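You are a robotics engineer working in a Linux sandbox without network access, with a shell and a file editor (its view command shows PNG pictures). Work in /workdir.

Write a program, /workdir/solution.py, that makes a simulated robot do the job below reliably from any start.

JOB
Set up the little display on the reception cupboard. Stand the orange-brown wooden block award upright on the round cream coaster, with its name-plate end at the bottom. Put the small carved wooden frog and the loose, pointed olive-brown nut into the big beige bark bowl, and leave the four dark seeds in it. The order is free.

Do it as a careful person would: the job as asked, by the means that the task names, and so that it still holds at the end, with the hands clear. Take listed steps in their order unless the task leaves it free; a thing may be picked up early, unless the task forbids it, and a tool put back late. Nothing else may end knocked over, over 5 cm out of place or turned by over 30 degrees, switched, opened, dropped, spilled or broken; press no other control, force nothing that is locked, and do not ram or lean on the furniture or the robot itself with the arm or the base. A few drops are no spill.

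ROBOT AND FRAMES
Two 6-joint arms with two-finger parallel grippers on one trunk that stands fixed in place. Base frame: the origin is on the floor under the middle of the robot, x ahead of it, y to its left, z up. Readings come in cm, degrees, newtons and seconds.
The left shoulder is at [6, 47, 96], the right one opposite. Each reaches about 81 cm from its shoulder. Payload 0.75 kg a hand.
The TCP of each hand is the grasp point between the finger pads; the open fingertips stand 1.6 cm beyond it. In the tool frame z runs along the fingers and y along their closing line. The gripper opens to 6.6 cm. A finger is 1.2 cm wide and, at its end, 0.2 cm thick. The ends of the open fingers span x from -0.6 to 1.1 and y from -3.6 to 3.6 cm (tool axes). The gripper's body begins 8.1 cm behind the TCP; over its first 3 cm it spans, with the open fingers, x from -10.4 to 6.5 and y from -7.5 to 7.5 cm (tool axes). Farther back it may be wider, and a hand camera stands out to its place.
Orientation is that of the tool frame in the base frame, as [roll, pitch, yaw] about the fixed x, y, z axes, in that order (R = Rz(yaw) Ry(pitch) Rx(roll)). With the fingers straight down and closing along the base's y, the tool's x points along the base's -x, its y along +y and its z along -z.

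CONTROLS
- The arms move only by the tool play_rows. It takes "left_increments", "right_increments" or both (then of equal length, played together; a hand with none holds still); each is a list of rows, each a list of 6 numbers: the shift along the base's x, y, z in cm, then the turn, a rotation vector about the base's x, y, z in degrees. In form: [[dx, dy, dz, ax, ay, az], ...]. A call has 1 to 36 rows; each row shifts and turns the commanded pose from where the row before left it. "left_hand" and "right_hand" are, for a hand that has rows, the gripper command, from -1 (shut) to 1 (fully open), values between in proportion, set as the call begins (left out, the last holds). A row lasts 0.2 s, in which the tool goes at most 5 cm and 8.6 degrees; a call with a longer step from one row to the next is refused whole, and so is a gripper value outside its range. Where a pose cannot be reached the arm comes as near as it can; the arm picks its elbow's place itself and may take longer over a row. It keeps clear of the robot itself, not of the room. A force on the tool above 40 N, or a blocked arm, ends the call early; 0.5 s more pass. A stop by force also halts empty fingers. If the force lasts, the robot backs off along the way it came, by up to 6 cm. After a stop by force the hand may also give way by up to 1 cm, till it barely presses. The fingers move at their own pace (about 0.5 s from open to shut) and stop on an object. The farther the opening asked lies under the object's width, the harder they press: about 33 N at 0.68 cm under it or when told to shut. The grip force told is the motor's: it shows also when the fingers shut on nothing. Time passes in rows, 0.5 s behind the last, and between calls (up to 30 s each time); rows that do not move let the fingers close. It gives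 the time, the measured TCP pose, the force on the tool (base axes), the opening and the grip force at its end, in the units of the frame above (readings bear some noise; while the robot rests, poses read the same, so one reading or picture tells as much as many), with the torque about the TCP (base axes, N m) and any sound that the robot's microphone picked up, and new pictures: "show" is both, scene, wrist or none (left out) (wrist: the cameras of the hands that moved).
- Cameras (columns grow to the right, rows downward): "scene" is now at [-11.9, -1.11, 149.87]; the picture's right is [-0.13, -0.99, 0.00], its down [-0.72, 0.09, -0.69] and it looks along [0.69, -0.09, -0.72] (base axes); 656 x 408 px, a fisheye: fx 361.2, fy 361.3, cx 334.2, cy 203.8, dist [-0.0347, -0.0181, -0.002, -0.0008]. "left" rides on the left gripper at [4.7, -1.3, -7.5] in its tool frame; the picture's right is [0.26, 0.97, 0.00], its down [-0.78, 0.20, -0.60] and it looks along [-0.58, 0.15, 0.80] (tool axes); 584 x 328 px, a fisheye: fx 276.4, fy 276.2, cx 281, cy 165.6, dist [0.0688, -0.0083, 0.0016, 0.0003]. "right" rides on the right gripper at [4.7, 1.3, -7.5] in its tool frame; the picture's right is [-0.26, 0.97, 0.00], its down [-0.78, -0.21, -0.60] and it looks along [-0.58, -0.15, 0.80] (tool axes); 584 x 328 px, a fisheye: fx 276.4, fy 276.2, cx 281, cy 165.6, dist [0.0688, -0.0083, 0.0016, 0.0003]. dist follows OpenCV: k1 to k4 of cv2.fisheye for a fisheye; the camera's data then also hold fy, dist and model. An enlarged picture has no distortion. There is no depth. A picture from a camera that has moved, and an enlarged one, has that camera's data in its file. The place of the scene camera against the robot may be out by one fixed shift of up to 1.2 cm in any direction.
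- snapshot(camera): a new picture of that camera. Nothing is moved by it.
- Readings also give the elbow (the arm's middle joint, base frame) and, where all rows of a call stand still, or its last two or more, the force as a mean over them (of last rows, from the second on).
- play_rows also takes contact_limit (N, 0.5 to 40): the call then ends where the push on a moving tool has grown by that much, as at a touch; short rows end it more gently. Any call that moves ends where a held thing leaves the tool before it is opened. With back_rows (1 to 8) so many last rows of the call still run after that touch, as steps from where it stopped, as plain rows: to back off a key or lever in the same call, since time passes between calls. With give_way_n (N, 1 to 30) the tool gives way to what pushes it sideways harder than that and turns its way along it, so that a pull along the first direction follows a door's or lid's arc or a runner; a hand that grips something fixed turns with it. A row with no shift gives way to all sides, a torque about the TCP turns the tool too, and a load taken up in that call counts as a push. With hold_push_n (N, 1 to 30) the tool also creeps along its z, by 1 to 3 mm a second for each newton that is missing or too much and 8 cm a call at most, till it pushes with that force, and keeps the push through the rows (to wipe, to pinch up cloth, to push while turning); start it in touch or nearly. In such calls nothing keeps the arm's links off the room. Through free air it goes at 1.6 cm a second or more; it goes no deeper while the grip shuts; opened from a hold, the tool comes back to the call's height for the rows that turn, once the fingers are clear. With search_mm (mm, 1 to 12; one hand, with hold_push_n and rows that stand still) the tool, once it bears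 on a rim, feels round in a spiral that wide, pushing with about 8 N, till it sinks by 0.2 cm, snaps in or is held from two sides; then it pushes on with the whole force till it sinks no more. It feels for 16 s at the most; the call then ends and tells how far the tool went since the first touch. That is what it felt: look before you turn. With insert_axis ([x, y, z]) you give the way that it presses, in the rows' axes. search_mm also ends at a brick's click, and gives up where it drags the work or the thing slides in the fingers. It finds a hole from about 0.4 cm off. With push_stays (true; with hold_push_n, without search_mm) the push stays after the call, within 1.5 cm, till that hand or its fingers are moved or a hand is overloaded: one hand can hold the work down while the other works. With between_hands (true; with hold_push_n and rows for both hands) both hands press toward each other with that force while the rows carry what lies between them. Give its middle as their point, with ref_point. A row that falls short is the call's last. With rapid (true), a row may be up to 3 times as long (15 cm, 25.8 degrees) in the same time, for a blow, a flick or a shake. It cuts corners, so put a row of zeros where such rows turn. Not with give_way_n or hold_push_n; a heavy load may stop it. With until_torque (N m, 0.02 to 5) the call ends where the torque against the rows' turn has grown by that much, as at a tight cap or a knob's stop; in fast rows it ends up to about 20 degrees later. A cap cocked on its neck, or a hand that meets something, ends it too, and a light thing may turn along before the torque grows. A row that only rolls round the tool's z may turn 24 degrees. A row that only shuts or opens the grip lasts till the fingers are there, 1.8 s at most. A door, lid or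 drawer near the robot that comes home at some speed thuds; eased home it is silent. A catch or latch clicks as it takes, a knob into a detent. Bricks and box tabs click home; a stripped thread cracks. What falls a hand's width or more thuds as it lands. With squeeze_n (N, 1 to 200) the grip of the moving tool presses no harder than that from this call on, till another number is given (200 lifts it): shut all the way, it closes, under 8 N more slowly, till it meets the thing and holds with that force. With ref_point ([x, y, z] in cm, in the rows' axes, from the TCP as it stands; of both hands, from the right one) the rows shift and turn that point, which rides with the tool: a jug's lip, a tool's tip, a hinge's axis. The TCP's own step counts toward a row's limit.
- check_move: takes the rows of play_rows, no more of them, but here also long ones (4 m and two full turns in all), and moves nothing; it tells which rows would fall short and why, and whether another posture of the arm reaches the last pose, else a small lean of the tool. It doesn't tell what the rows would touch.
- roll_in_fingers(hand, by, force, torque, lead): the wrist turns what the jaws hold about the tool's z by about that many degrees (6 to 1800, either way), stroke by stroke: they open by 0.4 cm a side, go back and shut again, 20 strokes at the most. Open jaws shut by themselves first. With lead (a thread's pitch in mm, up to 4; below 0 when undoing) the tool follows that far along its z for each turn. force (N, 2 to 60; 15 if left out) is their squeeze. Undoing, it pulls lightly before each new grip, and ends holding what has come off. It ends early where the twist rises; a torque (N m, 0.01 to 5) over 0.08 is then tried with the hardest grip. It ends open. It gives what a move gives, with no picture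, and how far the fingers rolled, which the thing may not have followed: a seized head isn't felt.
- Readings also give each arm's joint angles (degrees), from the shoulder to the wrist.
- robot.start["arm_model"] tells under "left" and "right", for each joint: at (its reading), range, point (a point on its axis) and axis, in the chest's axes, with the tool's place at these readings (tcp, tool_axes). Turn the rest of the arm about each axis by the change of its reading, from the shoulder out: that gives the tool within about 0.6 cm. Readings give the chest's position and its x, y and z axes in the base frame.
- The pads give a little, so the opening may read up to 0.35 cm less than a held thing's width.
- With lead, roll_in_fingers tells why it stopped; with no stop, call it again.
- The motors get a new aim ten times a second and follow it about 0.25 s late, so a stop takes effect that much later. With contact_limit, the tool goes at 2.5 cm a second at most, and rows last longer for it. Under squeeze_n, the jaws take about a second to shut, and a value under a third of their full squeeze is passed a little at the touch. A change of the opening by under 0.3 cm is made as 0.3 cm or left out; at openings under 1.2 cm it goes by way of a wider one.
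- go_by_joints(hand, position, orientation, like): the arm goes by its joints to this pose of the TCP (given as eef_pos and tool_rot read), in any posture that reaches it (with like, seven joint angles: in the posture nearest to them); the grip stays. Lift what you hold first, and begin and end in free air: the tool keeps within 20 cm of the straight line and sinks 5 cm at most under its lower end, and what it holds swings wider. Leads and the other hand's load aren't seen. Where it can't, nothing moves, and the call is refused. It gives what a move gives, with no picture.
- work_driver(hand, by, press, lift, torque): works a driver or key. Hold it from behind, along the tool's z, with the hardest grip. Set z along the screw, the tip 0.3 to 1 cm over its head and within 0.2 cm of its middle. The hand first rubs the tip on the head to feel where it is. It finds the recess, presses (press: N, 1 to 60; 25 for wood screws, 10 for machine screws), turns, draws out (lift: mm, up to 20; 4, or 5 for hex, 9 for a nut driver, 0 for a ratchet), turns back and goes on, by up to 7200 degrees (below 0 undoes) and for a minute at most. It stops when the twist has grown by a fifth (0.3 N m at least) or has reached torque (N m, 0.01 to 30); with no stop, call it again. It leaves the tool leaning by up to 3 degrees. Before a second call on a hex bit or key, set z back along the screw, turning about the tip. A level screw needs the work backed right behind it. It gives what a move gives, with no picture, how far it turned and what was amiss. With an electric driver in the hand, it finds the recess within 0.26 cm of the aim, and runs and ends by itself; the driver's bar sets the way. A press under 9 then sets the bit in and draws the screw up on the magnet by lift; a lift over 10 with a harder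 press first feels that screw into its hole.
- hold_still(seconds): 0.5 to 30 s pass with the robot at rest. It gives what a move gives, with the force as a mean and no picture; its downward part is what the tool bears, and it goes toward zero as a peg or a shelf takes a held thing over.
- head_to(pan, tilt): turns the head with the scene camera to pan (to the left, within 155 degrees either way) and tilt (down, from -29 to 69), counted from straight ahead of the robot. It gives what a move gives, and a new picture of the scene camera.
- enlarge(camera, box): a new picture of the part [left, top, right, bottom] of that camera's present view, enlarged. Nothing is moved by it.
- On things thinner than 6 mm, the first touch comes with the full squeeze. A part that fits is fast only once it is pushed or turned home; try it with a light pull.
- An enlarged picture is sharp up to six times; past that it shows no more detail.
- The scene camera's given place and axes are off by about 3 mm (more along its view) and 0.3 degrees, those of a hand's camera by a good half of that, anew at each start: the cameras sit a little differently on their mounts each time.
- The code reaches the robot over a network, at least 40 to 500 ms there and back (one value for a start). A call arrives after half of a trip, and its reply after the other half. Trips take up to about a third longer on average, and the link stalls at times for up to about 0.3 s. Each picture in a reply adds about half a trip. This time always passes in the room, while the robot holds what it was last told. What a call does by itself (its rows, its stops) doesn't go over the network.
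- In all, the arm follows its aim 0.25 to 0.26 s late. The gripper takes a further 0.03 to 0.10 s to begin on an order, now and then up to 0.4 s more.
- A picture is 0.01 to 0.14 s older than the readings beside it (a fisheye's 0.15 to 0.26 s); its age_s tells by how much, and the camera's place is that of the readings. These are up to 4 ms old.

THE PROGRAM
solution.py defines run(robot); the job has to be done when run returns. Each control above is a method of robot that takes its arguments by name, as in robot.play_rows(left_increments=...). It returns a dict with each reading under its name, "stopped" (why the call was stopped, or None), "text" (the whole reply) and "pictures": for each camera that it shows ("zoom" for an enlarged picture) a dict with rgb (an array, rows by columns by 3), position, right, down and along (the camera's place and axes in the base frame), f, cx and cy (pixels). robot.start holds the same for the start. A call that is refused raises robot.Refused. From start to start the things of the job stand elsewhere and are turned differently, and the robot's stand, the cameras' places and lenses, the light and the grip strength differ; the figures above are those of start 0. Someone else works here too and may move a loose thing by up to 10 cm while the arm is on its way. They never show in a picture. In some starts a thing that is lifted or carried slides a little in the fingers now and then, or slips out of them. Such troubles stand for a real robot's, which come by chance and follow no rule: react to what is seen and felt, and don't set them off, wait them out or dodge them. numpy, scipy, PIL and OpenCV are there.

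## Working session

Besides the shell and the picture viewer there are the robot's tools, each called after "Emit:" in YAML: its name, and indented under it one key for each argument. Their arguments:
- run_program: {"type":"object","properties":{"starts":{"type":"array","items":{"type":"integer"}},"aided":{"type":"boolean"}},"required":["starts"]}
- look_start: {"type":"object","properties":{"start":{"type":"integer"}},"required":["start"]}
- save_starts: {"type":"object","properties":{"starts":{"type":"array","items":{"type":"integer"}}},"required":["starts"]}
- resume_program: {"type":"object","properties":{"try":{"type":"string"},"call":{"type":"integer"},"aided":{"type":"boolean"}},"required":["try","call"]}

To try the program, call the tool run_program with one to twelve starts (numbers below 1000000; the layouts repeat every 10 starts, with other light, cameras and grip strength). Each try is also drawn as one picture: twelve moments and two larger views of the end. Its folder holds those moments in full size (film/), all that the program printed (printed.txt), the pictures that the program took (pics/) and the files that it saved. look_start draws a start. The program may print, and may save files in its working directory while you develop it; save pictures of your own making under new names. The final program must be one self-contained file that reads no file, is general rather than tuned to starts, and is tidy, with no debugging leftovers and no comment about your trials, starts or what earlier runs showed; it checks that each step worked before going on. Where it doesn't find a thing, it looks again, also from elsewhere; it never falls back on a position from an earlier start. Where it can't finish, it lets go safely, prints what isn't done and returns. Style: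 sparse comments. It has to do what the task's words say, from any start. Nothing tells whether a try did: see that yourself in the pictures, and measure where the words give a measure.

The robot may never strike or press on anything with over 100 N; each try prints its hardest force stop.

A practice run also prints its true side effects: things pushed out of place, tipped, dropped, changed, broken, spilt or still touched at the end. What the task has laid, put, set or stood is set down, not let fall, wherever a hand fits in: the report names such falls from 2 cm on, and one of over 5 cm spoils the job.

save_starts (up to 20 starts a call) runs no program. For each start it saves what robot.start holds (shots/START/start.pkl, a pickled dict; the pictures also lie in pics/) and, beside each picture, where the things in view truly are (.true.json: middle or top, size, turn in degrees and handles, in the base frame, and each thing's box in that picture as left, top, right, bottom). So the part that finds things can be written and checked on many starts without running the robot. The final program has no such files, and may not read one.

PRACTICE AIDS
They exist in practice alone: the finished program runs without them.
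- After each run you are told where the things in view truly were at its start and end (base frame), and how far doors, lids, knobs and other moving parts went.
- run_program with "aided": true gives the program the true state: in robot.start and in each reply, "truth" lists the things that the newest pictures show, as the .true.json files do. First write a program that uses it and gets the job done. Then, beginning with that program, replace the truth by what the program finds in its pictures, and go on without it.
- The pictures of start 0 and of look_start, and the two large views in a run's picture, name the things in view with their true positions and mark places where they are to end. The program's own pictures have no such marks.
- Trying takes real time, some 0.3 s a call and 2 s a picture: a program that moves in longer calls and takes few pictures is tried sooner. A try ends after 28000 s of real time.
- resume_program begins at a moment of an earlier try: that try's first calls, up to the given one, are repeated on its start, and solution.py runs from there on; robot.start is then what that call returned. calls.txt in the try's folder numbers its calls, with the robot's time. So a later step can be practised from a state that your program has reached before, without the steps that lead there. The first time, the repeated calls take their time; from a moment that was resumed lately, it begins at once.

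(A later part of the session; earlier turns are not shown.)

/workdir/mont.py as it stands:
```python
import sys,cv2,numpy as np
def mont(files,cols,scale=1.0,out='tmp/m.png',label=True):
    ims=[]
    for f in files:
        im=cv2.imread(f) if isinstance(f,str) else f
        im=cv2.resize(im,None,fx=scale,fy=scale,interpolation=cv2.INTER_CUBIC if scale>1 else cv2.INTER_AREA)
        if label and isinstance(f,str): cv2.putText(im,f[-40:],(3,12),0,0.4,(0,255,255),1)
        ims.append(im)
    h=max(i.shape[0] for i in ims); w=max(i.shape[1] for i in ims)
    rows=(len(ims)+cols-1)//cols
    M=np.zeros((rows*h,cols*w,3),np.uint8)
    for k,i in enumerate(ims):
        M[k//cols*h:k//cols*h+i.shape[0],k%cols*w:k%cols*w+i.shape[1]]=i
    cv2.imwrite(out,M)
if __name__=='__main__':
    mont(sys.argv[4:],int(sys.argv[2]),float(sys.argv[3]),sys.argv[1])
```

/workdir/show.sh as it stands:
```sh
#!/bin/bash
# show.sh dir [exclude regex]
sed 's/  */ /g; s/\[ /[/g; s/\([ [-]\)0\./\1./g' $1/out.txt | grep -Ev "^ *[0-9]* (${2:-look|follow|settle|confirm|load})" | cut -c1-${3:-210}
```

```bash
cd /workdir; cat src/30_find.py src/40_arm.py
```

```text
# ---------------------------------------------------------------- finding things

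# Red over green, green over blue and brightness (logarithms, against the cupboard's top), with spreads.
COLOURS = {
    'award': ((0.0, 0.02, 0.0), (0.14, 0.15, 1.0)),
    'frog': ((0.0, 0.02, 0.0), (0.13, 0.14, 0.8)),
    'nut': ((-0.165, -0.08, -0.25), (0.07, 0.11, 0.4)),
    'seed': ((-0.15, -0.28, -0.75), (0.14, 0.14, 0.45)),
    'coaster': ((-0.28, -0.16, 0.42), (0.09, 0.10, 0.4)),
    'bowl': ((-0.23, -0.16, 0.35), (0.11, 0.13, 0.6)),
}
FALLEN = {
    'award': [turn(90, 0, 0), turn(0, 90, 0)],
    'frog': [turn(90, 0, 0), turn(-90, 0, 0), turn(0, -152.4, 0), turn(0, 100.7, 0)],
    'nut': [turn(180, 0, 0)],
}
YAWS = {'award': span(0, 172, 7.5), 'frog': span(0, 350, 10), 'nut': span(0, 340, 20)}
GOOD = {'award': 0.55, 'frog': 0.52, 'nut': 0.4, 'seed': 0.45, 'coaster': 0.5, 'bowl': 0.4}
FLAT = spreads(1, 1, 0, 0, 0, 12)


def top_points(cupboard, step, near=1.0, far=36.0):
    """A grid on the cupboard's top, by depth from its front edge."""
    return grid(span(near, far, step), span(-48, 48, step), [0]) @ cupboard.rot.T + cupboard.pos


def take_colours(view, world):
    """Sets the picture's colours against those of the bare top."""
    log = view.log
    colours = np.stack([log[..., 0] - log[..., 1], log[..., 1] - log[..., 2], log.mean(2)], -1)
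    points = top_points(world['cupboard'], 1.5, 2, 27)
    points = points[~hidden(points, view.pos, [t for k, t in world.items() if k != 'cupboard'])]
    row, column, seen = view.pixels(view.project(points))
    samples = colours[row, column][seen]
    wood = samples[(samples[:, 0] > 0.28) & (samples[:, 1] > 0.2)]
    if len(wood) < 25:
        wood = colours[(colours[..., 0] > 0.33) & (colours[..., 1] > 0.25)]
    view.colours = colours - (np.median(wood, 0) if len(wood) else [0.41, 0.37, np.median(log)])


def find_clutter(views, cupboard):
    """Points of the top that lie under something that is not brown."""
    points, covered = top_points(cupboard, 1.5, 2, 26), False
    for view in views:
        row, column, seen = view.pixels(view.project(points))
        covered = covered | seen & (view.colours[row, column, 0] < -0.3)
    return points[covered]


def colour_match(view, kind, points):
    row, column, seen = view.pixels(view.project(points))
    mean, spread = COLOURS[kind]
    match = 1 / (1 + (((view.colours[row, column] - mean) / spread) ** 2).sum(-1) ** 3)
    return (match * seen).sum(-1) / (seen.sum(-1) + 1e-6)


def rate(view, thing, others):
    """How well the picture bears the thing out (0 to 1), and the share of its outline in sight."""
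    points, tangents, weights = edges_of(view, [thing], others)
    if len(points) < 4:
        return 0.0, 0.0
    score, share = view.support(points, view.normals(points, tangents), weights,
                                0.15 * view.scale(thing.pos))
    share *= weights.sum() / thing.outline(view.pos)[2].sum()
    core = thing.shape.core @ thing.rot.T + thing.pos
    core = core[~hidden(core, view.pos, [t for t in others if t.kind != 'coaster'])]
    return score * np.sqrt(colour_match(view, thing.kind, core)), share


def reaches_for(view, thing, first=0.6):
    """Search widths in pixels that narrow down from `first` cm."""
    return [max(3, round(first * view.scale(thing.pos) * k)) for k in (1, 0.8, 0.6, 0.45, 0.3, 0.3)]


def rest_height(kind, rot):
    shape = SHAPES[kind]
    if kind == 'frog':
        return shape.bevel - (shape.points @ rot[2]).min()
    return np.abs(rot[2]) @ shape.half


def find(view, kind, places, rots, others, step=0.6):
    """The best fit of a thing resting at one of the places in one of the orientations, or None."""
    shape = SHAPES[kind]
    lifted = places + UP * shape.half.min()
    keep = view.pixels(view.project(lifted))[2]
    for other in others:
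        if other.kind not in ('cupboard', 'coaster') and kind not in ('bowl', 'coaster'):
            keep &= other.distance(lifted) > 0.5 * shape.half[1]
    places = places[keep]
    if kind in ('nut', 'seed'):
        places = places[colour_match(view, kind, (places + UP * 1.5)[:, None]) > 0.3]
    if kind in ('nut', 'seed', 'frog'):
        places = places[~hidden(places + UP * 2, view.pos, [t for t in others if t.kind != 'coaster'])]
    tiles = np.floor(places[:, :2] / min(16, norm(places - view.pos).min(initial=99) / 3)) @ [1000, 1]
    guesses = []
    for tile in np.unique(tiles):
        here = places[tiles == tile]
        middle = here.mean(0)
        slack = 0.7 * step * view.scale(middle)
        for rot in rots:
            thing = Thing(kind, middle + UP * rest_height(kind, rot), rot)
            points, tangents, weights = (a[::1 + (kind in ('award', 'frog'))] for a in thing.outline(view.pos))
            offsets = (here - middle)[:, None]
            score, share = view.support(points + offsets, view.normals(points, tangents), weights, slack)
            score *= np.minimum(share / 0.7, 1)
            best = np.argsort(-score)[:12]
            score = score[best] * np.sqrt(colour_match(view, kind, shape.core @ rot.T + thing.pos + offsets[best]))
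            guesses.append(Thing(kind, thing.pos + offsets[best[np.argmax(score)], 0], rot, score.max()))
    fits = []
    for guess in sorted(guesses, key=lambda t: -t.score)[:8]:
        fit = refined(view, guess, FLAT, reaches_for(view, guess), others)
        score, share = rate(view, fit, others)
        fit.score = score * min(share / 0.6, 1)
        fits.append(fit)
    return max(fits, key=lambda t: t.score, default=None)


def find_cupboard(views):
    poses = grid(span(20, 55, 0.4), span(-24, 24, 0.75))
    guesses = [Thing('cupboard', (x, 0, TOP), turn(0, 0, yaw)) for x, yaw in poses]
    local, tangents, weights = SHAPES['cupboard'].outline(None)
    points = local @ np.array([t.rot.T for t in guesses]) + np.array([t.pos for t in guesses])[:, None]
    score = sum(v.support(points, v.normals(points, np.array([t.rot[:, 1] for t in guesses])[:, None]),
                          weights, 2)[0] for v in views) / len(views)
    best = guesses[np.argmax(score)]
    fits = [refined(v, best, spreads(1, 0, 0, 0, 0, 2), (4, 3, 3)) for v in views]
    return Thing('cupboard', np.mean([t.pos for t in fits], 0), turn(0, 0, np.mean([t.yaw for t in fits])),
                 score.max())


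def rotations(kind, rests):
    return [turn(0, 0, yaw) @ rest for rest in rests for yaw in YAWS.get(kind, [0])]


def bowl_floor(bowl, step):
    offsets = grid(span(-11, 11, step), span(-11, 11, step), [Bowl.floor - Bowl.half[2]])
    return bowl.pos + offsets[norm(offsets[:, :2]) < 10.6]


def best_of(views, kind, places, rots, others, step=0.6):
    fits = [find(v, kind, places, rots, others, step) for v in views]
    return max((t for t in fits if t and t.score > GOOD[kind]), key=lambda t: t.score, default=None)


def find_on_top(views, kind, world, touched=False):
    others = [t for k, t in world.items() if k != kind]
    places = top_points(world['cupboard'], 0.6)
    if 'bowl' in world and kind != 'bowl':
        places = places[norm((places - world['bowl'].pos)[:, :2]) > 12]
    fit = best_of(views, kind, places, rotations(kind, [np.eye(3)]), others)
    if kind in FALLEN and (touched or fit is None or fit.score < GOOD[kind] + 0.12):
        fallen = best_of(views, kind, places, rotations(kind, FALLEN[kind]), others)
        if fallen and (fit is None or fallen.score > fit.score + 0.03):
            fit = fallen
    return fit


def find_seeds(views, world):
    """Adds to the map those of the four seeds that it lacks."""
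    for i in range(sum(t.kind == 'seed' for t in world.values()), 4):
        seed = best_of(views, 'seed', bowl_floor(world['bowl'], 0.6), [np.eye(3)], [*world.values()])
        if seed is None:
            break
        world[f'seed {i}'] = seed


# ---------------------------------------------------------------- arms

class Trouble(Exception):
    """A step did not go as it should."""


UPPER_ARM, FOREARM, HAND, CRANK = 30.594, 30.0, 20.0, np.arctan2(6, 30)
LINK = np.array([[0, 0, -1.0], [0, 1, 0], [1, 0, 0]])
FRICTION = np.array([0.15, 1.25, 0.35, 0.05, 0.15, 0.1])
OPEN = 6.6
# Longest shift and turn in one row.
FAST, CARRY, SLOW, CREEP = (3.5, 7.0), (1.5, 4.0), (0.9, 3.0), (0.3, 1.5)
# Errors of the six joints and of the map's place: the part that lasts, and the part that differs from look to look.
LASTING = spreads(1.2, 0.6, 0.8, 4.0, 2.0, 2.0, 0.6, 0.6, 0.3)
PASSING = spreads(0.15, 0.1, 0.15, 0.5, 0.5, 0.5, 0.25, 0.25, 0.1)


def angle_between(a, b):
    return np.degrees(np.arccos(np.clip(((a * b).sum((-2, -1)) - 1) / 2, -1, 1)))


def swing(a, b, shares):
    return turn(shares[:, None] * rotvec(b @ a.T)) @ a


def forward(joints):
    """The tool's pose, from the shoulder."""
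    pan, lift, elbow = np.radians(joints[..., :3]).T
    upper = Rotation.from_euler('ZY', np.stack([pan, lift + CRANK], -1))
    forearm = Rotation.from_euler('ZY', np.stack([pan, lift + elbow - np.pi / 2], -1))
    rot = (forearm * Rotation.from_euler('XYX', joints[..., 3:], degrees=True)).as_matrix() @ LINK.T
    return upper.apply([0, 0, UPPER_ARM]) + forearm.apply([FOREARM, 0, 0]) + HAND * rot[..., 2], rot


def inverse(pos, rot):
    x, y, z = np.moveaxis(pos - HAND * rot[..., 2], -1, 0)
    far = np.minimum(np.sqrt(x * x + y * y + z * z), UPPER_ARM + FOREARM - 0.01)
    pan = np.arctan2(y, x)
    lift = (np.arctan2(np.hypot(x, y), z) - CRANK
            - np.arccos((UPPER_ARM ** 2 + far ** 2 - FOREARM ** 2) / (2 * UPPER_ARM * far)))
    elbow = CRANK + np.arccos((far ** 2 - UPPER_ARM ** 2 - FOREARM ** 2) / (2 * UPPER_ARM * FOREARM))
    forearm = Rotation.from_euler('ZY', np.stack([pan, lift + elbow - np.pi / 2], -1)).as_matrix()
    m = forearm.swapaxes(-1, -2) @ rot @ LINK
    return np.degrees(np.stack([pan, lift, elbow, np.arctan2(m[..., 1, 0], -m[..., 2, 0]),
                                np.arccos(np.clip(m[..., 0, 0], -1, 1)),
                                np.arctan2(m[..., 0, 1], m[..., 0, 2])], -1))


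class Arm:
    """Poses are true ones, in the map; `errors` leads there from what the motors read."""

    def __init__(self, robot, side):
        self.robot, self.side = robot, side
        self.sign = 1 if side == 'left' else -1
        self.shoulder = np.array([6.0, 47 * self.sign, 96])
        self.errors, self.lasting, self.doubt, self.located = np.zeros(9), np.zeros(9), LASTING, False
        self.lead = np.zeros(6)
        self.load, self.goal, self.engaged = None, None, False
        self.held_width = self.held_depth = 0.0
        self.read(robot.start)

    def read(self, reply):
        self.read_pos = np.array(reply[self.side + '_eef_pos'], float)
        self.read_rot = Rotation.from_euler('xyz', reply[self.side + '_tool_rot'], degrees=True).as_matrix()
        self.angles = inverse(self.read_pos - self.shoulder, self.read_rot)
        self.width = reply[self.side + '_gripper_width']
        self.pos, self.rot = self.poses(self.angles)

    @property
    def held(self):
        return self.load.moved(self.rot, self.pos)

    def joints(self, pos, rot):
        return inverse(pos - self.shoulder - self.errors[6:], rot) - self.errors[:6]

    def poses(self, joints):
        pos, rot = forward(joints + self.errors[:6])
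        return pos + self.shoulder + self.errors[6:], rot

    def play(self, rows, **options):
        reply = self.robot.play_rows(**{self.side + '_increments': np.round(rows, 4).tolist()}, **options)
        self.read(reply)
        if reply['stopped']:
            self.lead = np.zeros(6)
        if self.load and self.width < 0.55 * self.held_width:
            kind, self.load = self.load.kind, None
            raise Trouble(f'the {kind} slipped out of the fingers')
        if reply['stopped']:
            raise Trouble(f'the {self.side} arm was stopped: {reply["stopped"]}')

    def follow(self, pos, rot, pace):
        """Goes along the poses, leading each joint by as much as its friction holds it back."""
        pos, rot = np.vstack([self.pos, pos]), np.concatenate([[self.rot], rot])
        path = np.unwrap(self.joints(pos, rot), period=360, axis=0)
        steps = np.max([norm(np.diff(pos, axis=0)) / pace[0], angle_between(rot[1:], rot[:-1]) / pace[1],
                        np.abs(np.diff(path, axis=0)).max(1) / pace[1]], 0)
        clock = np.r_[0, np.cumsum(steps + 1e-6)]
        count = int(clock[-1] + min(clock[-1], 2)) + 1
        speeds = np.minimum(np.minimum(np.arange(1, count + 1) / 2, np.arange(count, 0, -1) / 4), 1)
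        ticks = np.r_[0, np.cumsum(speeds), speeds.sum()] * clock[-1] / speeds.sum()
        path = np.stack([np.interp(ticks, clock, joint) for joint in path.T], 1)
        aims, lead = [path[0] + self.lead], self.lead
        for before, here in itertools.pairwise(path):
            lead = np.clip(lead + 15 * (here - before), -FRICTION, FRICTION)
            aims.append(here + lead)
        pos, rot = forward(np.array(aims))
        rows = np.hstack([np.diff(pos, axis=0), rotvec(rot[1:] @ rot[:-1].swapaxes(1, 2))])
        parts = np.ceil(np.maximum(norm(rows[:, :3]) / 4.8, norm(rows[:, 3:]) / 8.4) + 1e-6).astype(int)
        rows = np.repeat(rows / parts[:, None], parts, axis=0)
        for chunk in np.array_split(rows, 1 + (len(rows) - 1) // 36):
            self.play(chunk)
        self.lead = lead

    def line(self, pos, rot, pace):
        shares = np.linspace(0, 1, 13)[1:]
        self.follow(self.pos + shares[:, None] * (pos - self.pos), swing(self.rot, rot, shares), pace)

    def rise(self, by):
        """Goes up, but along the finger pads."""
        self.line(self.pos + by * unit(UP - self.rot[:, 1] * self.rot[2, 1]), self.rot, SLOW)

    def reach(self, pos, rot, within, tries=3):
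        """Goes straight to the pose and makes up what it is left short of it."""
        self.line(pos, rot, SLOW)
        for _ in range(tries):
            if not within < norm(pos - self.pos) < 2.5:
                break
            self.line(pos, rot, CREEP)
        if norm(pos - self.pos) > 1.0:
            raise Trouble(f'the {self.side} hand ended {norm(pos - self.pos):.1f} cm off its aim')

    def lower(self, most):
        """Goes down until the load is borne, which shows as the hand no longer following."""
        aim, rot, step = self.pos, self.rot, 0.6
        for _ in range(round(most / step)):
            height = self.pos[2]
            self.line(np.r_[aim[:2], height - step], rot, CREEP)
            lag = step - (height - self.pos[2])
            if lag > 0.6 * step:
                self.play([[0, 0, lag, 0, 0, 0]])
                return
        raise Trouble(f'the {self.load.kind} found nothing to rest on')

    def grip(self, width):
        self.play(np.zeros((2, 6)), **{self.side + '_hand': float(np.clip(2 * width / OPEN - 1, -1, 1))})

    def picture(self):
        """The hand camera's view, placed by the hand's true pose, with the fingers masked."""
        view = View(self.robot.snapshot(camera=self.side)['pictures'][self.side])
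        view.carry(self.read_pos, self.read_rot, self.pos, self.rot)
        view.blind = widened(finger_mask(view, self.pos, self.rot, self.width), 7)
        return view

    def assume(self, errors, view):
        before, self.errors = (self.pos, self.rot), errors
        self.pos, self.rot = self.poses(self.angles)
        view.carry(*before, self.pos, self.rot)

    def locate(self, view, things):
        """Corrects the hand's pose, and the view's, by how the map's things lie in the picture (a Kalman step)."""
        self.assume(self.lasting, view)
        pos, rot = self.poses(self.angles + 0.1 * np.eye(6))
        effect = np.hstack([10 * np.hstack([pos - self.pos, rotvec(rot @ self.rot.T)]).T, np.eye(6, 3)])
        doubt = self.doubt
        fit = register(view, things, self.pos, effect @ (doubt + PASSING) @ effect.T)
        if fit.score < 0.55 and self.located:
            afresh = register(view, things, self.pos, effect @ (LASTING + PASSING) @ effect.T)
            if afresh.score > max(fit.score + 0.12, 0.55):
                doubt, fit = LASTING, afresh
        if fit.score < (0.35 if self.located else 0.45):
            return
        expected = effect @ (doubt + PASSING) @ effect.T
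        gain = effect.T @ np.linalg.inv(expected)
        left = np.linalg.inv(np.linalg.inv(expected) + 0.1 * fit.known)
        self.assume(self.lasting - (doubt + PASSING) @ gain @ fit.motion, view)
        self.lasting = self.lasting - doubt @ gain @ fit.motion
        self.doubt = doubt - doubt @ gain @ (expected - left) @ gain.T @ doubt
        self.located = True
```

```bash
cd /workdir; cat src/50_plan.py; cat devtail.py; ls runs/019_start47 | tr '\n' ' '
```

```text
# ---------------------------------------------------------------- planning
# A cost of 0 is easy; from LIMIT on, a pose is not taken.

LIMIT = 12.0
# The room wanted around each kind of thing, and the least that will do.
ROOM = {'cupboard': (2.8, 1.2), 'award': (2.0, 0.8), 'bowl': (1.0, 0.1), 'seed': (0.7, 0.0),
        'frog': (1.2, 0.3), 'nut': (1.2, 0.3), 'coaster': (0.0, -0.6)}
# Rail, the two cameras and the wrist, in the left tool's frame.
BODY = np.vstack([grid([-1.9, 1.9], span(-7.5, 7.5, 2.5), [-8.1, -10.6]), grid([-3.3, 3.3], [-3, 0, 3], [-8.1]),
                  *[grid([x], [-2.3, 0, 2.3], [z]) for x, z in
                    ((-10.5, -10.3), (-11.5, -12.5), (-7.3, -14.4), (-8, -11), (-5.5, -11))],
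                  np.vstack([1.4 * np.eye(3), -1.4 * np.eye(3)]) + [5.3, -1.5, -8.7],
                  *[ring(3.4, z, 8)[0] for z in (-14, -18, -22)]])
TIPS = 24
Pinch = collections.namedtuple('Pinch', 'cost point across width')
Grasp = collections.namedtuple('Grasp', 'cost pos rot opening width')


def excess(value, easy, limit):
    """0 up to `easy`, 1 at `limit`, steep beyond."""
    t = np.maximum((value - easy) / (limit - easy), 0)
    return t * t + 25 * np.maximum(t - 1, 0)


def placed(points, pos, rot):
    return points @ rot.swapaxes(-1, -2) + pos[..., None, :]


def hand_points(arm, width):
    sections = finger_points(width).swapaxes(0, 1)
    tips = [sections[0] + share * (sections[1] - sections[0]) for share in (0, 0.25, 0.5, 0.75)]
    return np.vstack([np.reshape([*tips, *sections[1:]], (-1, 3)), BODY * [1, arm.sign, 1]])


def crowding(points, things, pad=0.0):
    return sum(excess(t.distance(points).min(-1) - pad * (t.kind != 'coaster'), *ROOM[t.kind]) for t in things)


def strain(arm, pos, rot):
    q = arm.joints(pos, rot).T
    stretch = norm(pos - HAND * rot[..., 2] - arm.shoulder - arm.errors[6:])
    return (excess(stretch, 55.5, 58.6) + excess(q[1], 60, 67) + excess(np.abs(q[3]), 120, 160)
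            + excess(q[4], 110, 120) + excess(q[4], 28, 14) + excess(np.abs(q[5]), 140, 165))


def pose_cost(arm, pos, rot, width, things, pad=0.0):
    points = placed(hand_points(arm, width), pos, rot)
    deck = box_distance(points - [0, 0, 89], np.array([18, 70, 3])).min(-1)
    return (strain(arm, pos, rot) + crowding(points, things, pad) + excess(deck, 3, 1)
            + excess(points[..., TIPS:, 2].min(-1) - TOP, 1.8, 0.8))


def cheapest(rough, exact, count):
    """Index and cost of the best candidate; `exact` adds to `rough`, and is worked out only where it matters."""
    order = np.argsort(rough)
    order = order[rough[order] < LIMIT]
    best = (None, LIMIT)
    for start in range(0, len(order), count):
        batch = order[start:start + count]
        if rough[batch[0]] >= best[1]:
            break
        total = rough[batch] + exact(batch)
        if total.min() < best[1]:
            best = (batch[np.argmin(total)], total.min())
    return best


def pinches(thing):
    """Where the thing may be taken, best first."""
    pos, rot = thing.pos, thing.rot
    if thing.kind == 'award':
        return [Pinch(0, pos + 3.25 * rot[:, 2], rot[:, 1], 4.0)]
    if thing.kind == 'nut':
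        return [Pinch(0, pos + UP * 0.1, rot[:, 1], 2.8)]
    if abs(rot[2, 1]) > 0.7:
        return [Pinch(0, pos + rot @ [1.4, 0, 0], rot[:, 2], 5.0), Pinch(0.8, pos + rot @ [0.2, 0, -0.3], rot[:, 2], 4.6)]
    return [Pinch(0.5 * abs(along) + 0.6 * up, pos + rot @ [0.2, 0, 0] + along * np.cross(rot[:, 1], UP)
                  + UP * (up - 0.2), rot[:, 1], 2.45) for along, up in grid([0, -1.7, 1.7], [0, 1])]


def downward(heading, lean, tilt):
    return Rotation.from_euler('ZYX', np.stack([heading, lean, tilt], 1), degrees=True).as_matrix() @ DOWN


def grasps(arm, thing, things):
    """The best grasp for each way round and each lean of the hand, cheapest first."""
    extra, point, across, width = map(np.array, zip(*pinches(thing)))
    index, flip, lean, tilt, skew, spare = grid(range(len(extra)), [0, 180], span(-40, 40, 8), span(-18, 18, 6),
                                                span(-24, 24, 12) if thing.kind == 'nut' else [0], [2.6, 1.5]).T
    extra, point, across, width = (a[index.astype(int)] for a in (extra, point, across, width))
    rot = downward(np.degrees(np.arctan2(-across[:, 0], across[:, 1])) + flip + skew, lean, tilt)
    opening = np.minimum(width + spare + np.abs(skew) / 40, OPEN)
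    lowest = point[:, 2] + 1.6 * rot[:, 2, 2] - np.abs(rot[:, 2, 0]) * 0.6 - np.abs(rot[:, 2, 1]) * (opening / 2 + 0.2)
    back = np.maximum(thing.pos[2] - rest_height(thing.kind, thing.rot) + 0.4 - lowest, 0) / -rot[:, 2, 2]
    pos = point - back[:, None] * rot[:, :, 2]
    rough = (extra + strain(arm, pos, rot) + 0.6 * (lean / 30) ** 2 + (tilt / 10) ** 2 + (skew / 20) ** 2
             + 0.6 * (spare < 2) + excess(back, 0.8, 1.35))

    def exact(batch):
        cost = np.zeros(len(batch))
        for wide in np.unique(opening[batch]):
            same = opening[batch] == wide
            p, r = pos[batch[same]], rot[batch[same]]
            cost[same] = np.max([pose_cost(arm, p - way * r[:, :, 2], r, wide, things) for way in (0, 2, 5)], 0)
        return cost - strain(arm, pos[batch], rot[batch])

    found = []
    for group in np.unique(flip + lean):
        i, cost = cheapest(np.where(flip + lean == group, rough, LIMIT), exact, 24)
        if i is not None:
            found.append(Grasp(cost, pos[i], rot[i], opening[i], width[i]))
    return sorted(found, key=lambda g: g.cost)


def shove(arm, thing, things):
    """Start, end and orientation of the shut fingers that push a hemmed-in thing into the open."""
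    heading, lean, tilt, sense = grid(span(0, 350, 10), span(-32, 32, 8), span(-16, 16, 8), [1, -1]).T
    rot, way = downward(heading, lean, tilt), sense[:, None] * turn(heading[:, None] * UP)[:, :, 1]
    behind = ((thing.pos - thing.skin) @ way.T).max(0) + 1.5
    start = np.r_[thing.pos[:2], TOP + 1.2] - 1.6 * rot[:, :, 2] - behind[:, None] * way
    end, goal = start + 6.5 * way, thing.pos + 5 * way
    cupboard = next(t for t in things if t.kind == 'cupboard')
    rough = (0.6 * (lean / 30) ** 2 + (tilt / 10) ** 2 + excess(np.abs(cupboard.local(goal)[:, 0] - 15), 5, 10)
             + sum(2 * excess(t.distance(goal), 7, 1.5) for t in things if t.kind != 'seed'))

    def exact(batch):
        a, b, r = start[batch], end[batch], rot[batch]
        return np.max([pose_cost(arm, p, r, 0, things) for p in (a - 5 * r[:, :, 2], a, (a + b) / 2, b)], 0)

    i, _ = cheapest(rough, exact, 100)
    if i is None:
        raise Trouble(f'the {thing.kind} can neither be taken nor pushed free')
    return start[i], end[i], rot[i]


def fetch_cost(arm, spots, things):
    """Roughly what it costs the arm to take the thing up again from each of the spots."""
    _, point, across, width = pinches(spots.at(0))[0]
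    point = spots.pos + spots.rot @ spots.at(0).local(point) + UP * 0.6
    across = spots.rot @ (across @ spots.rot[0])
    free = np.flatnonzero(spots.cost < LIMIT)
    best = np.full(len(point), 2 * LIMIT)
    for flip, lean in grid([0, 180], span(-30, 30, 15)):
        heading = np.degrees(np.arctan2(-across[:, 0], across[:, 1])) + flip
        rot = turn(heading[:, None] * UP) @ turn(0, lean, 0) @ DOWN
        batch = free[strain(arm, point[free], rot[free]) < best[free]] if len(free) else free
        if len(batch):
            cost = pose_cost(arm, point[batch], rot[batch], min(width + 2.6, OPEN), things, 0.5)
            best[batch] = np.minimum(best[batch], cost + 0.6 * (lean / 30) ** 2)
    return best


def gripped(thing, pos, rot):
    """The thing in the tool's frame, as the closing fingers will centre and square it."""
    _, point, across, _ = pinches(thing)[0]
    point, across = (point - pos) @ rot, across @ rot
    square = np.degrees(np.cross(across, [0, np.sign(across[1]), 0]))
    if thing.kind == 'nut':
        square = rot[2] * (square @ rot[2])
    return thing.seen_from(pos, rot).moved(turn(square), [0, -point[1], 0], point)


class Spots:
    """Poses in which a thing may be set down, with what each costs and how high it has to come in."""

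    def __init__(self, thing, places, step, things, rise):
        rest = level(thing)
        index, yaw = grid(np.arange(len(places)), np.arange(0, 360, step)).T
        self.thing, self.rise = thing, rise
        self.pos = places[index.astype(int)] + UP * rest_height(thing.kind, rest)
        self.rot = turn(yaw[:, None] * UP) @ rest
        self.cost = crowding(placed(thing.shape.skin[::2], self.pos, self.rot), things)

    def at(self, i):
        return self.thing.at(self.pos[i], self.rot[i])

    def hand(self, i, load):
        rot = self.rot[i] @ load.rot.T
        return self.pos[i] - rot @ load.pos, rot


def level(thing):
    """The resting orientation that is nearest to the thing's own."""
    rest = max([np.eye(3), *FALLEN[thing.kind]], key=lambda r: r[2] @ thing.rot[2])
    return turn(np.degrees(np.cross(thing.rot @ rest[2], UP))) @ thing.rot


def setting(arm, load, rot, spots, things):
    """The best of the spots for a load that is now held with the tool at `rot`: its index and cost."""
    pos, rots = spots.hand(slice(None), load)
    width = pinches(spots.at(0))[0].width + 1.0
    roll = np.abs(arm.joints(pos, rots)[:, 5] - arm.joints(pos.mean(0), rot)[5])
    rough = spots.cost + strain(arm, pos, rots) + 0.3 * (angle_between(rots, rot) / 90) ** 2 + excess(roll, 150, 175)

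    def exact(batch):
        p, r = pos[batch], rots[batch]
        rises = span(0, spots.rise + 1, 2)
        return np.max([pose_cost(arm, p + UP * z, r, width, things) for z in rises], 0) - strain(arm, p, r)

    return cheapest(rough, exact, 150)


def vantage(arm, point, distance, rot, things):
    """A pose near `rot` from which the hand camera sees the point, that far ahead of the fingers."""
    tilt_x, tilt_y, yaw = grid(span(-30, 30, 10), span(-30, 30, 10), [0, 20, -20, 45, -45, 90, -90, 135, -135, 180]).T
    rots = turn(np.stack([tilt_x, tilt_y, 0 * yaw], 1)) @ turn(yaw[:, None] * UP) @ rot
    pos = point + rots @ [1.5, 0, -distance]
    rough = strain(arm, pos, rots) + (np.hypot(tilt_x, tilt_y) / 25) ** 2 + np.abs(yaw) / 60

    def exact(batch):
        p, r = pos[batch], rots[batch]
        sight = point + np.linspace(0.1, 1, 14)[:, None] * (p + r @ [4.7, 0, -7.5] - point)[:, None]
        blocked = sum(t.distance(sight).min(-1) < 0.7 for t in things if t.distance(point) > 0.7)
        return pose_cost(arm, p, r, OPEN, things, 1.0 if arm.located else 2.0) - strain(arm, p, r) + 5 * blocked

    i, _ = cheapest(rough, exact, 60)
    if i is None:
        raise Trouble(f'the {arm.side} hand finds no place to look from')
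    return pos[i], rots[i]


def route(arm, start, end, load, width, things):
    """Poses along a clear way, or None; a load is kept low, most of all near the edge of the top."""
    shares = np.linspace(0, 1, 33)
    timings = np.array([shares, np.clip(2 * shares - 1, 0, 1), np.clip(2 * shares, 0, 1)])
    first, last = arm.joints(*start), arm.joints(*end)
    turns = [swing(start[1], end[1], t) if load else arm.poses(first + t[:, None] * (last - first))[1]
             for t in timings]
    cupboard = next(t for t in things if t.kind == 'cupboard')
    bends = [start[0] + np.outer(legs, end[0] - start[0]) + detour
             for detour in grid([0, -4, -9, -15, 4, 8], [0, -5, 5, -10, 10], [0, 3, 7, 13])
             for legs in ((0, 1), (0.33, 0.67), (0, 0.5), (0.5, 1))[:4 if detour.any() else 1]]
    if load and end[0][2] > start[0][2] + 2:
        bends += [(low, [*low[:2], end[0][2]]) for low in start[0] + grid(span(0, 15, 3), span(-12, 12, 3), [0.5])]
    ways = []
    for bend in bends:
        corners = np.vstack([start[0], *bend, end[0]])
        along = np.r_[0, np.cumsum(norm(np.diff(corners, axis=0)) + 1e-6)]
        ways.append((np.stack([np.interp(shares * along[-1], along, c) for c in corners.T], 1), along[-1]))
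    paths, lengths = map(np.array, zip(*ways))
    rough = 0.04 * lengths
    if load:
        harm = (2.0 if load.kind == 'award' else 0.2) + np.clip(2 - cupboard.local(paths)[..., 0] / 8, 0, 1)
        rough += (harm * (paths[..., 2] - min(start[0][2], end[0][2]))).mean(1) * lengths / 25
    rough -= rough.min()

    def exact(batch):
        way, timing = divmod(batch[0], 3)
        path, rots = paths[way], turns[timing]
        pad = 0.3 * np.minimum(np.minimum(shares, 1 - shares) * lengths[way], 4 if load else 7)
        cost = pose_cost(arm, path, rots, width, things, pad)
        if load:
            cost += crowding(placed(load.skin, path, rots), things, pad)
            cost += excess(cupboard.local(path + rots @ load.pos)[:, 0], 4, 1)
        jump = np.abs(np.diff(arm.joints(path, rots), axis=0)).max()
        allowed = np.maximum(cost[0] * np.minimum(2 - 4 * shares, 1), cost[-1] * np.minimum(4 * shares - 2, 1))
        return np.array([(cost - np.maximum(allowed, 0)).max() + LIMIT * (jump > 60)])

    i, _ = cheapest((rough[:, None] + [0, 0.4, 0.4]).ravel(), exact, 1)
    return None if i is None else (paths[i // 3][1:], turns[i % 3][1:])



# ======================= dev hooks
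import builtins, traceback, time, pickle
np.set_printoptions(precision=1, suppress=True, linewidth=200)
_f=open('out.txt','w'); _T={}; _n=[0]; _clock=[0]; _calls=[0]; _keep=[]; _L=[]
def print(*a): builtins.print('%3d'%_calls[0],*a,file=_f,flush=True)
class _R:
    def __init__(s,r): s.r=r; s.start=r.start; s.Refused=r.Refused; _truth(r.start)
    def __getattr__(s,n):
        def f(**k):
            _calls[0]+=1
            r=getattr(s.r,n)(**k); _truth(r); _clock[0]=r.get('clock',_clock[0])
            if n=='play_rows': _L.append((k,{a:b for a,b in r.items() if a not in('pictures','text','truth')}))
            if r.get('stopped'): print('STOP',r['clock'],r['stopped'][:90])
            for h in('left','right'):
                if h+"_increments" in k and VERBOSE>1: print('   rows',len(k[h+'_increments']),r[h+'_eef_pos'],r[h+'_contact_force'],r[h+'_gripper_width'])
            return r
        return f
VERBOSE=False
def _truth(r):
    for t in r.get('truth',[]): _T[t['name'].split()[-1]]=t
def _save(view,things,tag,extra=()):
    im=np.ascontiguousarray(view.rgb[:,:,::-1]).copy()
    for ts,col in((things,(0,255,0)),(extra,(255,255,0))):
        if ts:
            p,t,w=edges_of(view,list(ts)); uv=view.project(p)
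            for u,v in uv[(np.abs(uv)<2000).all(1)]: cv2.circle(im,(int(u+.5),int(v+.5)),1,col,-1)
    cv2.putText(im,'%d %s'%(_calls[0],tag),(3,14),0,.5,(0,255,255),1)
    cv2.imwrite('v%03d_%s.jpg'%(_calls[0],tag.replace(' ','_')),im)
_D=[]
def _dump(v,w,arm,tag):
    _D.append(dict(n=_calls[0],tag=tag,png=cv2.imencode('.png',v.rgb)[1],pos=v.pos,rot=v.rot,focal=v.focal,centre=v.centre,dist=v.dist,world={k:(t.kind,t.pos,t.rot,t.score) for k,t in w.items()},
      arm=arm and (arm.side,arm.pos,arm.rot,arm.width,arm.load and (arm.load.kind,arm.held.pos,arm.held.rot)),truth=dict(_T)))
def _d(t):
    s='%s %s y%.0f s%.2f'%(t.kind,t.pos,t.yaw,t.score)
    if t.rot[2,2]<.99: s+=' tilt%.0f'%np.degrees(np.arccos(max(t.rot[2,2],-1)))
    return s
def _wrap(cls,name,after=None,before=None):
    f=getattr(cls,name)
    def g(s,*a,**k):
        b=before(s,*a) if before else None
        r=f(s,*a,**k)
        if after: after(s,r,b,*a)
        return r
    setattr(cls,name,g)
_reg=register
def register(*a):
    r=_reg(*a); _reg.last=r; _reg.n+=1; return r
_reg.n=0
def _look(s,v,b,arm):
    r=_reg.last
    print(' look',arm.side[0],'sc%.2f'%r.score,'n%d'%(_reg.n-b[2]),'d',arm.pos-b[0],rotvec(arm.rot@b[1].T),'cal',arm.lasting)
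    _save(v,s.others(),'look',[arm.held] if arm.load else []); _dump(v,s.world,arm,'look')
_wrap(Job,'look',_look,lambda s,arm:(arm.pos,arm.rot,_reg.n+bool(arm.load)))
def _cl(s,r,b,arm,v):
    t=_T.get(arm.load.kind)
    print('  load' if r<.5 else '  SLID',arm.load.kind,'d',arm.load.pos-b.pos,rotvec(arm.load.rot@b.rot.T),'w',arm.width,'at',arm.held.pos,'sc%.2f'%_reg.last.score,*(['true',t['centre'],t['tilt']] if t else []))
    _save(v,[b.moved(arm.rot,arm.pos)],'load',[arm.held])
    if b.kind=='frog': _dump(v,s.world,arm,'load'); _D[-1]['before']=(b.kind,b.pos,b.rot)
_wrap(Job,'check_load',_cl,lambda s,arm,v:arm.load)
def _cf(s,r,b,v,name,*a):
    print('  confirm' if s.world[name] is not b and s.world[name].score>.45 else '  WEAK',_d(s.world[name]),_keep[-1],'moved',s.world[name].pos-b.pos)
    _save(v,s.others(),'look')
_wrap(Job,'confirm',_cf,lambda s,v,name,*a:s.world[name])
_tr=Job.track
def _track(s,v,name,*a,**k):
    r=_tr(s,v,name,*a,**k); _keep.append((name,r and round(float(r.score),2))); return r
Job.track=_track
def _hv(s,r,b): s._views=r; _keep.clear()
_wrap(Job,'head_views',_hv)
def _sv(s,r,b):
    print('SURVEY t=%.0f'%_clock[0],' | '.join(_d(t) for k,t in s.world.items() if t is not b.get(k) and t.kind!='seed'),'seeds',sum(t.kind=='seed' for t in s.others()),[(k[0][0],k[1]) for k in _keep if k[1] is not None])
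    for i,v in enumerate(s._views): _save(v,s.others(),'head%d'%i); _dump(v,s.world,None,'head')
_wrap(Job,'survey',_sv,lambda s:dict(s.world))
def _pk(s,p):
    g=p.grasp; print('PLAN',p.arm.side,p.name,getattr(p.goal,'side',p.goal),'c%.1f g%.1f lean%.0f tilt%.0f o%.1f'%(p.cost,g.cost,*np.degrees(np.arcsin(g.rot[2,:2])),g.opening),p.spot.pos)
_wrap(Job,'pick',None,_pk)
def _st(s,r,b,pos,rot,*a):
    if VERBOSE or norm(pos-s.pos)>.35: print('  settle',b[0]-pos,'->',s.pos-pos,'%.1f'%angle_between(rot,s.rot),'calls',_calls[0]-b[1])
_wrap(Arm,'reach',_st,lambda s,*a:(s.pos,_calls[0]))
_wrap(Arm,'lower',lambda s,r,b,m:print('  lower',s.pos-b[0],'calls',_calls[0]-b[1],'base z %.2f'%(s.held.skin[:,2].min())),lambda s,m:(s.pos,_calls[0]))
_wrap(Arm,'grip',lambda s,r,b,w:print('  shut',s.width,'hand moved',s.pos-b) if w==0 else None,lambda s,w:s.pos)
def _fo(s,r,b,pos,rot,pace):
    e=s.pos-pos[-1]
    if norm(e)>.8 or VERBOSE: print('  follow',s.side[0],pace[0],'err',e,rotvec(s.rot@rot[-1].T),'dq',s.joints(s.pos,s.rot)-s.joints(pos[-1],rot[-1]))
_wrap(Arm,'follow',_fo,lambda s,*a:(s.joints(s.pos,s.rot),s.lead))
MODE=''
_init=Job.__init__
def _in(s,robot):
    _init(s,robot); s._rng=np.random.default_rng(int(abs(robot.start['left_contact_force'][0]*1000+robot.start['right_contact_force'][1]*77))); s._dropped=set(); _T['job']=None; del _T['job']
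    if robot.start['clock']>1 and 'nut' in _T and _T['nut']['centre'][2]>72:
        t=_T['nut']; s.world['nut']=Thing('nut',t['centre'],turn(0,0,t['yaw']+90))
        s.world['award']=Thing('award',np.array(_T['award']['centre'])+[-.7,1.8,0],turn(0,0,_T['award']['yaw']))
    Arm._job=s
Job.__init__=_in
_fol=Arm.follow
def _follow(a,pos,rot,pace):
    j=Arm._job
    if MODE=='drop' and pace is CARRY and a.goal=='bowl' and a.load.kind not in j._dropped:
        r=norm((a.held.pos-j.world['bowl'].pos)[:2])
        if a.held.pos[2]>77 and r<j._rng.uniform(13,19):
            j._dropped.add(a.load.kind); print('DEV DROP',a.load.kind,a.held.pos,'r %.1f'%r)
            a.robot.play_rows(**{a.side+'_increments':[[0]*6]*2,a.side+'_hand':0.4}); a.grip(0)
    return _fol(a,pos,rot,pace)
Arm.follow=_follow
_sh=shove
def shove(arm,t,things):
    r=_sh(arm,t,things); print('SHOVE',_d(t),'from',r[0],'to',r[1],'z',r[2][:,2]); return r
_run=run
def run(robot):
    t0=time.process_time()
    try: _run(_R(robot))
    except Exception: print(traceback.format_exc())
    pickle.dump(({a:b for a,b in robot.start.items() if a!='pictures'},_L),open('moves.pkl','wb'))
    pickle.dump(_D,open('views.pkl','wb'))
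    print('END clock %.0f cpu %.0f'%(_clock[0],time.process_time()-t0))
calls.txt film film.png moves.pkl out.txt pics printed.txt solution.py v005_head0.jpg v005_head1.jpg v008_look.jpg v010_look.jpg v012_look.jpg v019_load.jpg v021_load.jpg v023_load.jpg v025_load.jpg v028_load.jpg v028_look.jpg v040_look.jpg v043_head0.jpg v043_head1.jpg v046_look.jpg v048_look.jpg v050_look.jpg v058_load.jpg v060_load.jpg v062_load.jpg v064_load.jpg v066_load.jpg v068_load.jpg v070_load.jpg v072_load.jpg v075_load.jpg v075_look.jpg v081_load.jpg v084_load.jpg v087_load.jpg v087_look.jpg v098_look.jpg v101_head0.jpg v101_head1.jpg v103_look.jpg v114_head0.jpg v114_head1.jpg v117_look.jpg v119_look.jpg v128_load.jpg v130_load.jpg v132_load.jpg v134_load.jpg v135_load.jpg v135_look.jpg v147_head0.jpg v147_head1.jpg v150_look.jpg v153_head0.jpg v153_head1.jpg v156_look.jpg v159_head0.jpg v159_head1.jpg v162_look.jpg v165_head0.jpg v165_head1.jpg v168_look.jpg v171_head0.jpg v171_head1.jpg v174_look.jpg v177_head0.jpg v177_head1.jpg v180_look.jpg v183_head0.jpg v183_head1.jpg v186_look.jpg views.pkl 
```

```bash
cd /workdir; python3 mont.py tmp/m.png 3 1 runs/019_start47/v1{28_load,32_load,35_look,47_head0,47_head1,50_look}.jpg; ./show.sh runs/019_start47 XXX | sed -n '/^114 SURVEY/,/^153/p'; cat runs/019_start43/printed.txt | tail; tail -5 runs/019_start43/out.txt; tail -5 runs/019_start43/calls.txt
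```

```text
114 SURVEY t=230 nut [55.4 1.5 71.2] y-108 s0.92 seeds 4 [('b', .48), ('a', .82), ('c', .5)]
114 PLAN left nut right c11.1 g10.6 lean-24 tilt11 o4.9 [42.1 -4.8 71.2]
116 follow l 3.5 err [-.4 .5 -1.7] [1.2 1.6 -. ] dq [.1 1.4 .4 -.1 .2 .2]
117 look l sc0.61 n1 d [.1 .3 . ] [-.4 .1 .4] cal [.9 -.1 -. -1.4 -. 1.5 .3 . -. ]
117 confirm nut [55.2 2.3 71.2] y-82 s0.83 ('nut', .83) moved [-.2 .9 -. ]
119 look l sc0.68 n1 d [.1 -.2 -.1] [.4 .1 -.4] cal [.9 -.1 -. -1.4 .2 1.5 .4 -.1 -. ]
119 confirm nut [55.1 2.4 71.2] y-84 s0.82 ('nut', .82) moved [-.1 .1 -. ]
125 shut 2.59 hand moved [. -.1 . ]
128 load nut d [-.2 -.1 -.3] [6.1 -.8 .2] w 2.59 at [55. 2.2 74. ] sc0.64 true [54.4, 1.2, 73.8] 1
130 load nut d [-. -. .1] [-.3 .3 -2.6] w 2.59 at [50.6 -.3 76.7] sc0.55 true [50.1, -1.1, 76.5] 2
132 load nut d [-. -. .] [1. .7 .4] w 2.59 at [45.8 -2.8 75.8] sc0.66 true [45.3, -3.5, 75.6] 4
134 load nut d [. . -.] [-.9 .1 .3] w 2.59 at [42.3 -4.7 72.9] sc0.61 true [42.0, -5.3, 72.7] 5
135 load nut d [. -. -.] [-.2 -.4 -.6] w 2.59 at [42.2 -4.7 72.9] sc0.61 true [42.0, -5.3, 72.7] 5
135 look l sc0.63 n1 d [.3 .2 -.1] [.4 .3 .8] cal [1.2 -. -.2 -1.7 .7 1.8 .5 -.3 -. ]
142 STOP 289.4 stopped in row 5 (left hand): the held thing left the tool; the commanded pose is now the 
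142 the nut slipped out of the fingers
145 follow l 3.5 err [.1 -.6 1.7] [-.4 -1.4 .5] dq [-1.3 -.4 -3. -.5 2. -1.9]
147 SURVEY t=299 nut [43.3 -7.5 71.2] y2 s0.52 seeds 4 [('b', .49), ('a', .83), ('c', .51)]
147 PLAN right nut bowl c3.5 g3.3 lean-16 tilt-6 o6.0 [54.3 -24.3 72.4]
149 follow r 3.5 err [-. -.4 -2.1] [-1. 1.9 .1] dq [-.6 2.1 . 1.1 -.6 -.8]
150 look r sc0.55 n2 d [.2 -.5 .3] [-.7 .1 -.1] cal [-.8 .2 .2 1.8 -1.2 -3.6 .6 -.1 -. ]
150 the nut is not where it was seen
151 follow r 3.5 err [.3 .4 1.6] [1.4 -.5 -.8] dq [-.2 .5 -3.5 1.5 2.8 .7]
153 SURVEY t=322 nut [43.3 -7.5 71.2] y1 s0.50 seeds 4 [('b', .5), ('a', .83), ('c', .53)]
 10   confirm award [42.5 -2.7 76.3] y30 s0.69 ('award', 0.69) moved [0.1 0.  0. ]
 12  look l sc0.78 n1 d [-0. -0. -0.] [-0.  -0.4 -0.3] cal [-1.1  0.2  0.   2.8 -0.4 -1.1 -0.2 -0.5 -0. ]
 12   confirm award [42.3 -2.7 76.3] y30 s0.73 ('award', 0.73) moved [-0.1  0.   0. ]
 17   shut 4.06 hand moved [ 0.1 -0.1 -0. ]
 20   load award d [-0.1 -0.  -0.1] [-0.2  3.3  0. ] w 4.06 at [42.4 -2.7 78.3] sc0.63 true [42.4, -2.0, 78.3] 5
18 38.2 s play_rows
19 39.7 s play_rows
20 40.0 s snapshot
21 42.7 s play_rows
22 43.1 s snapshot
```

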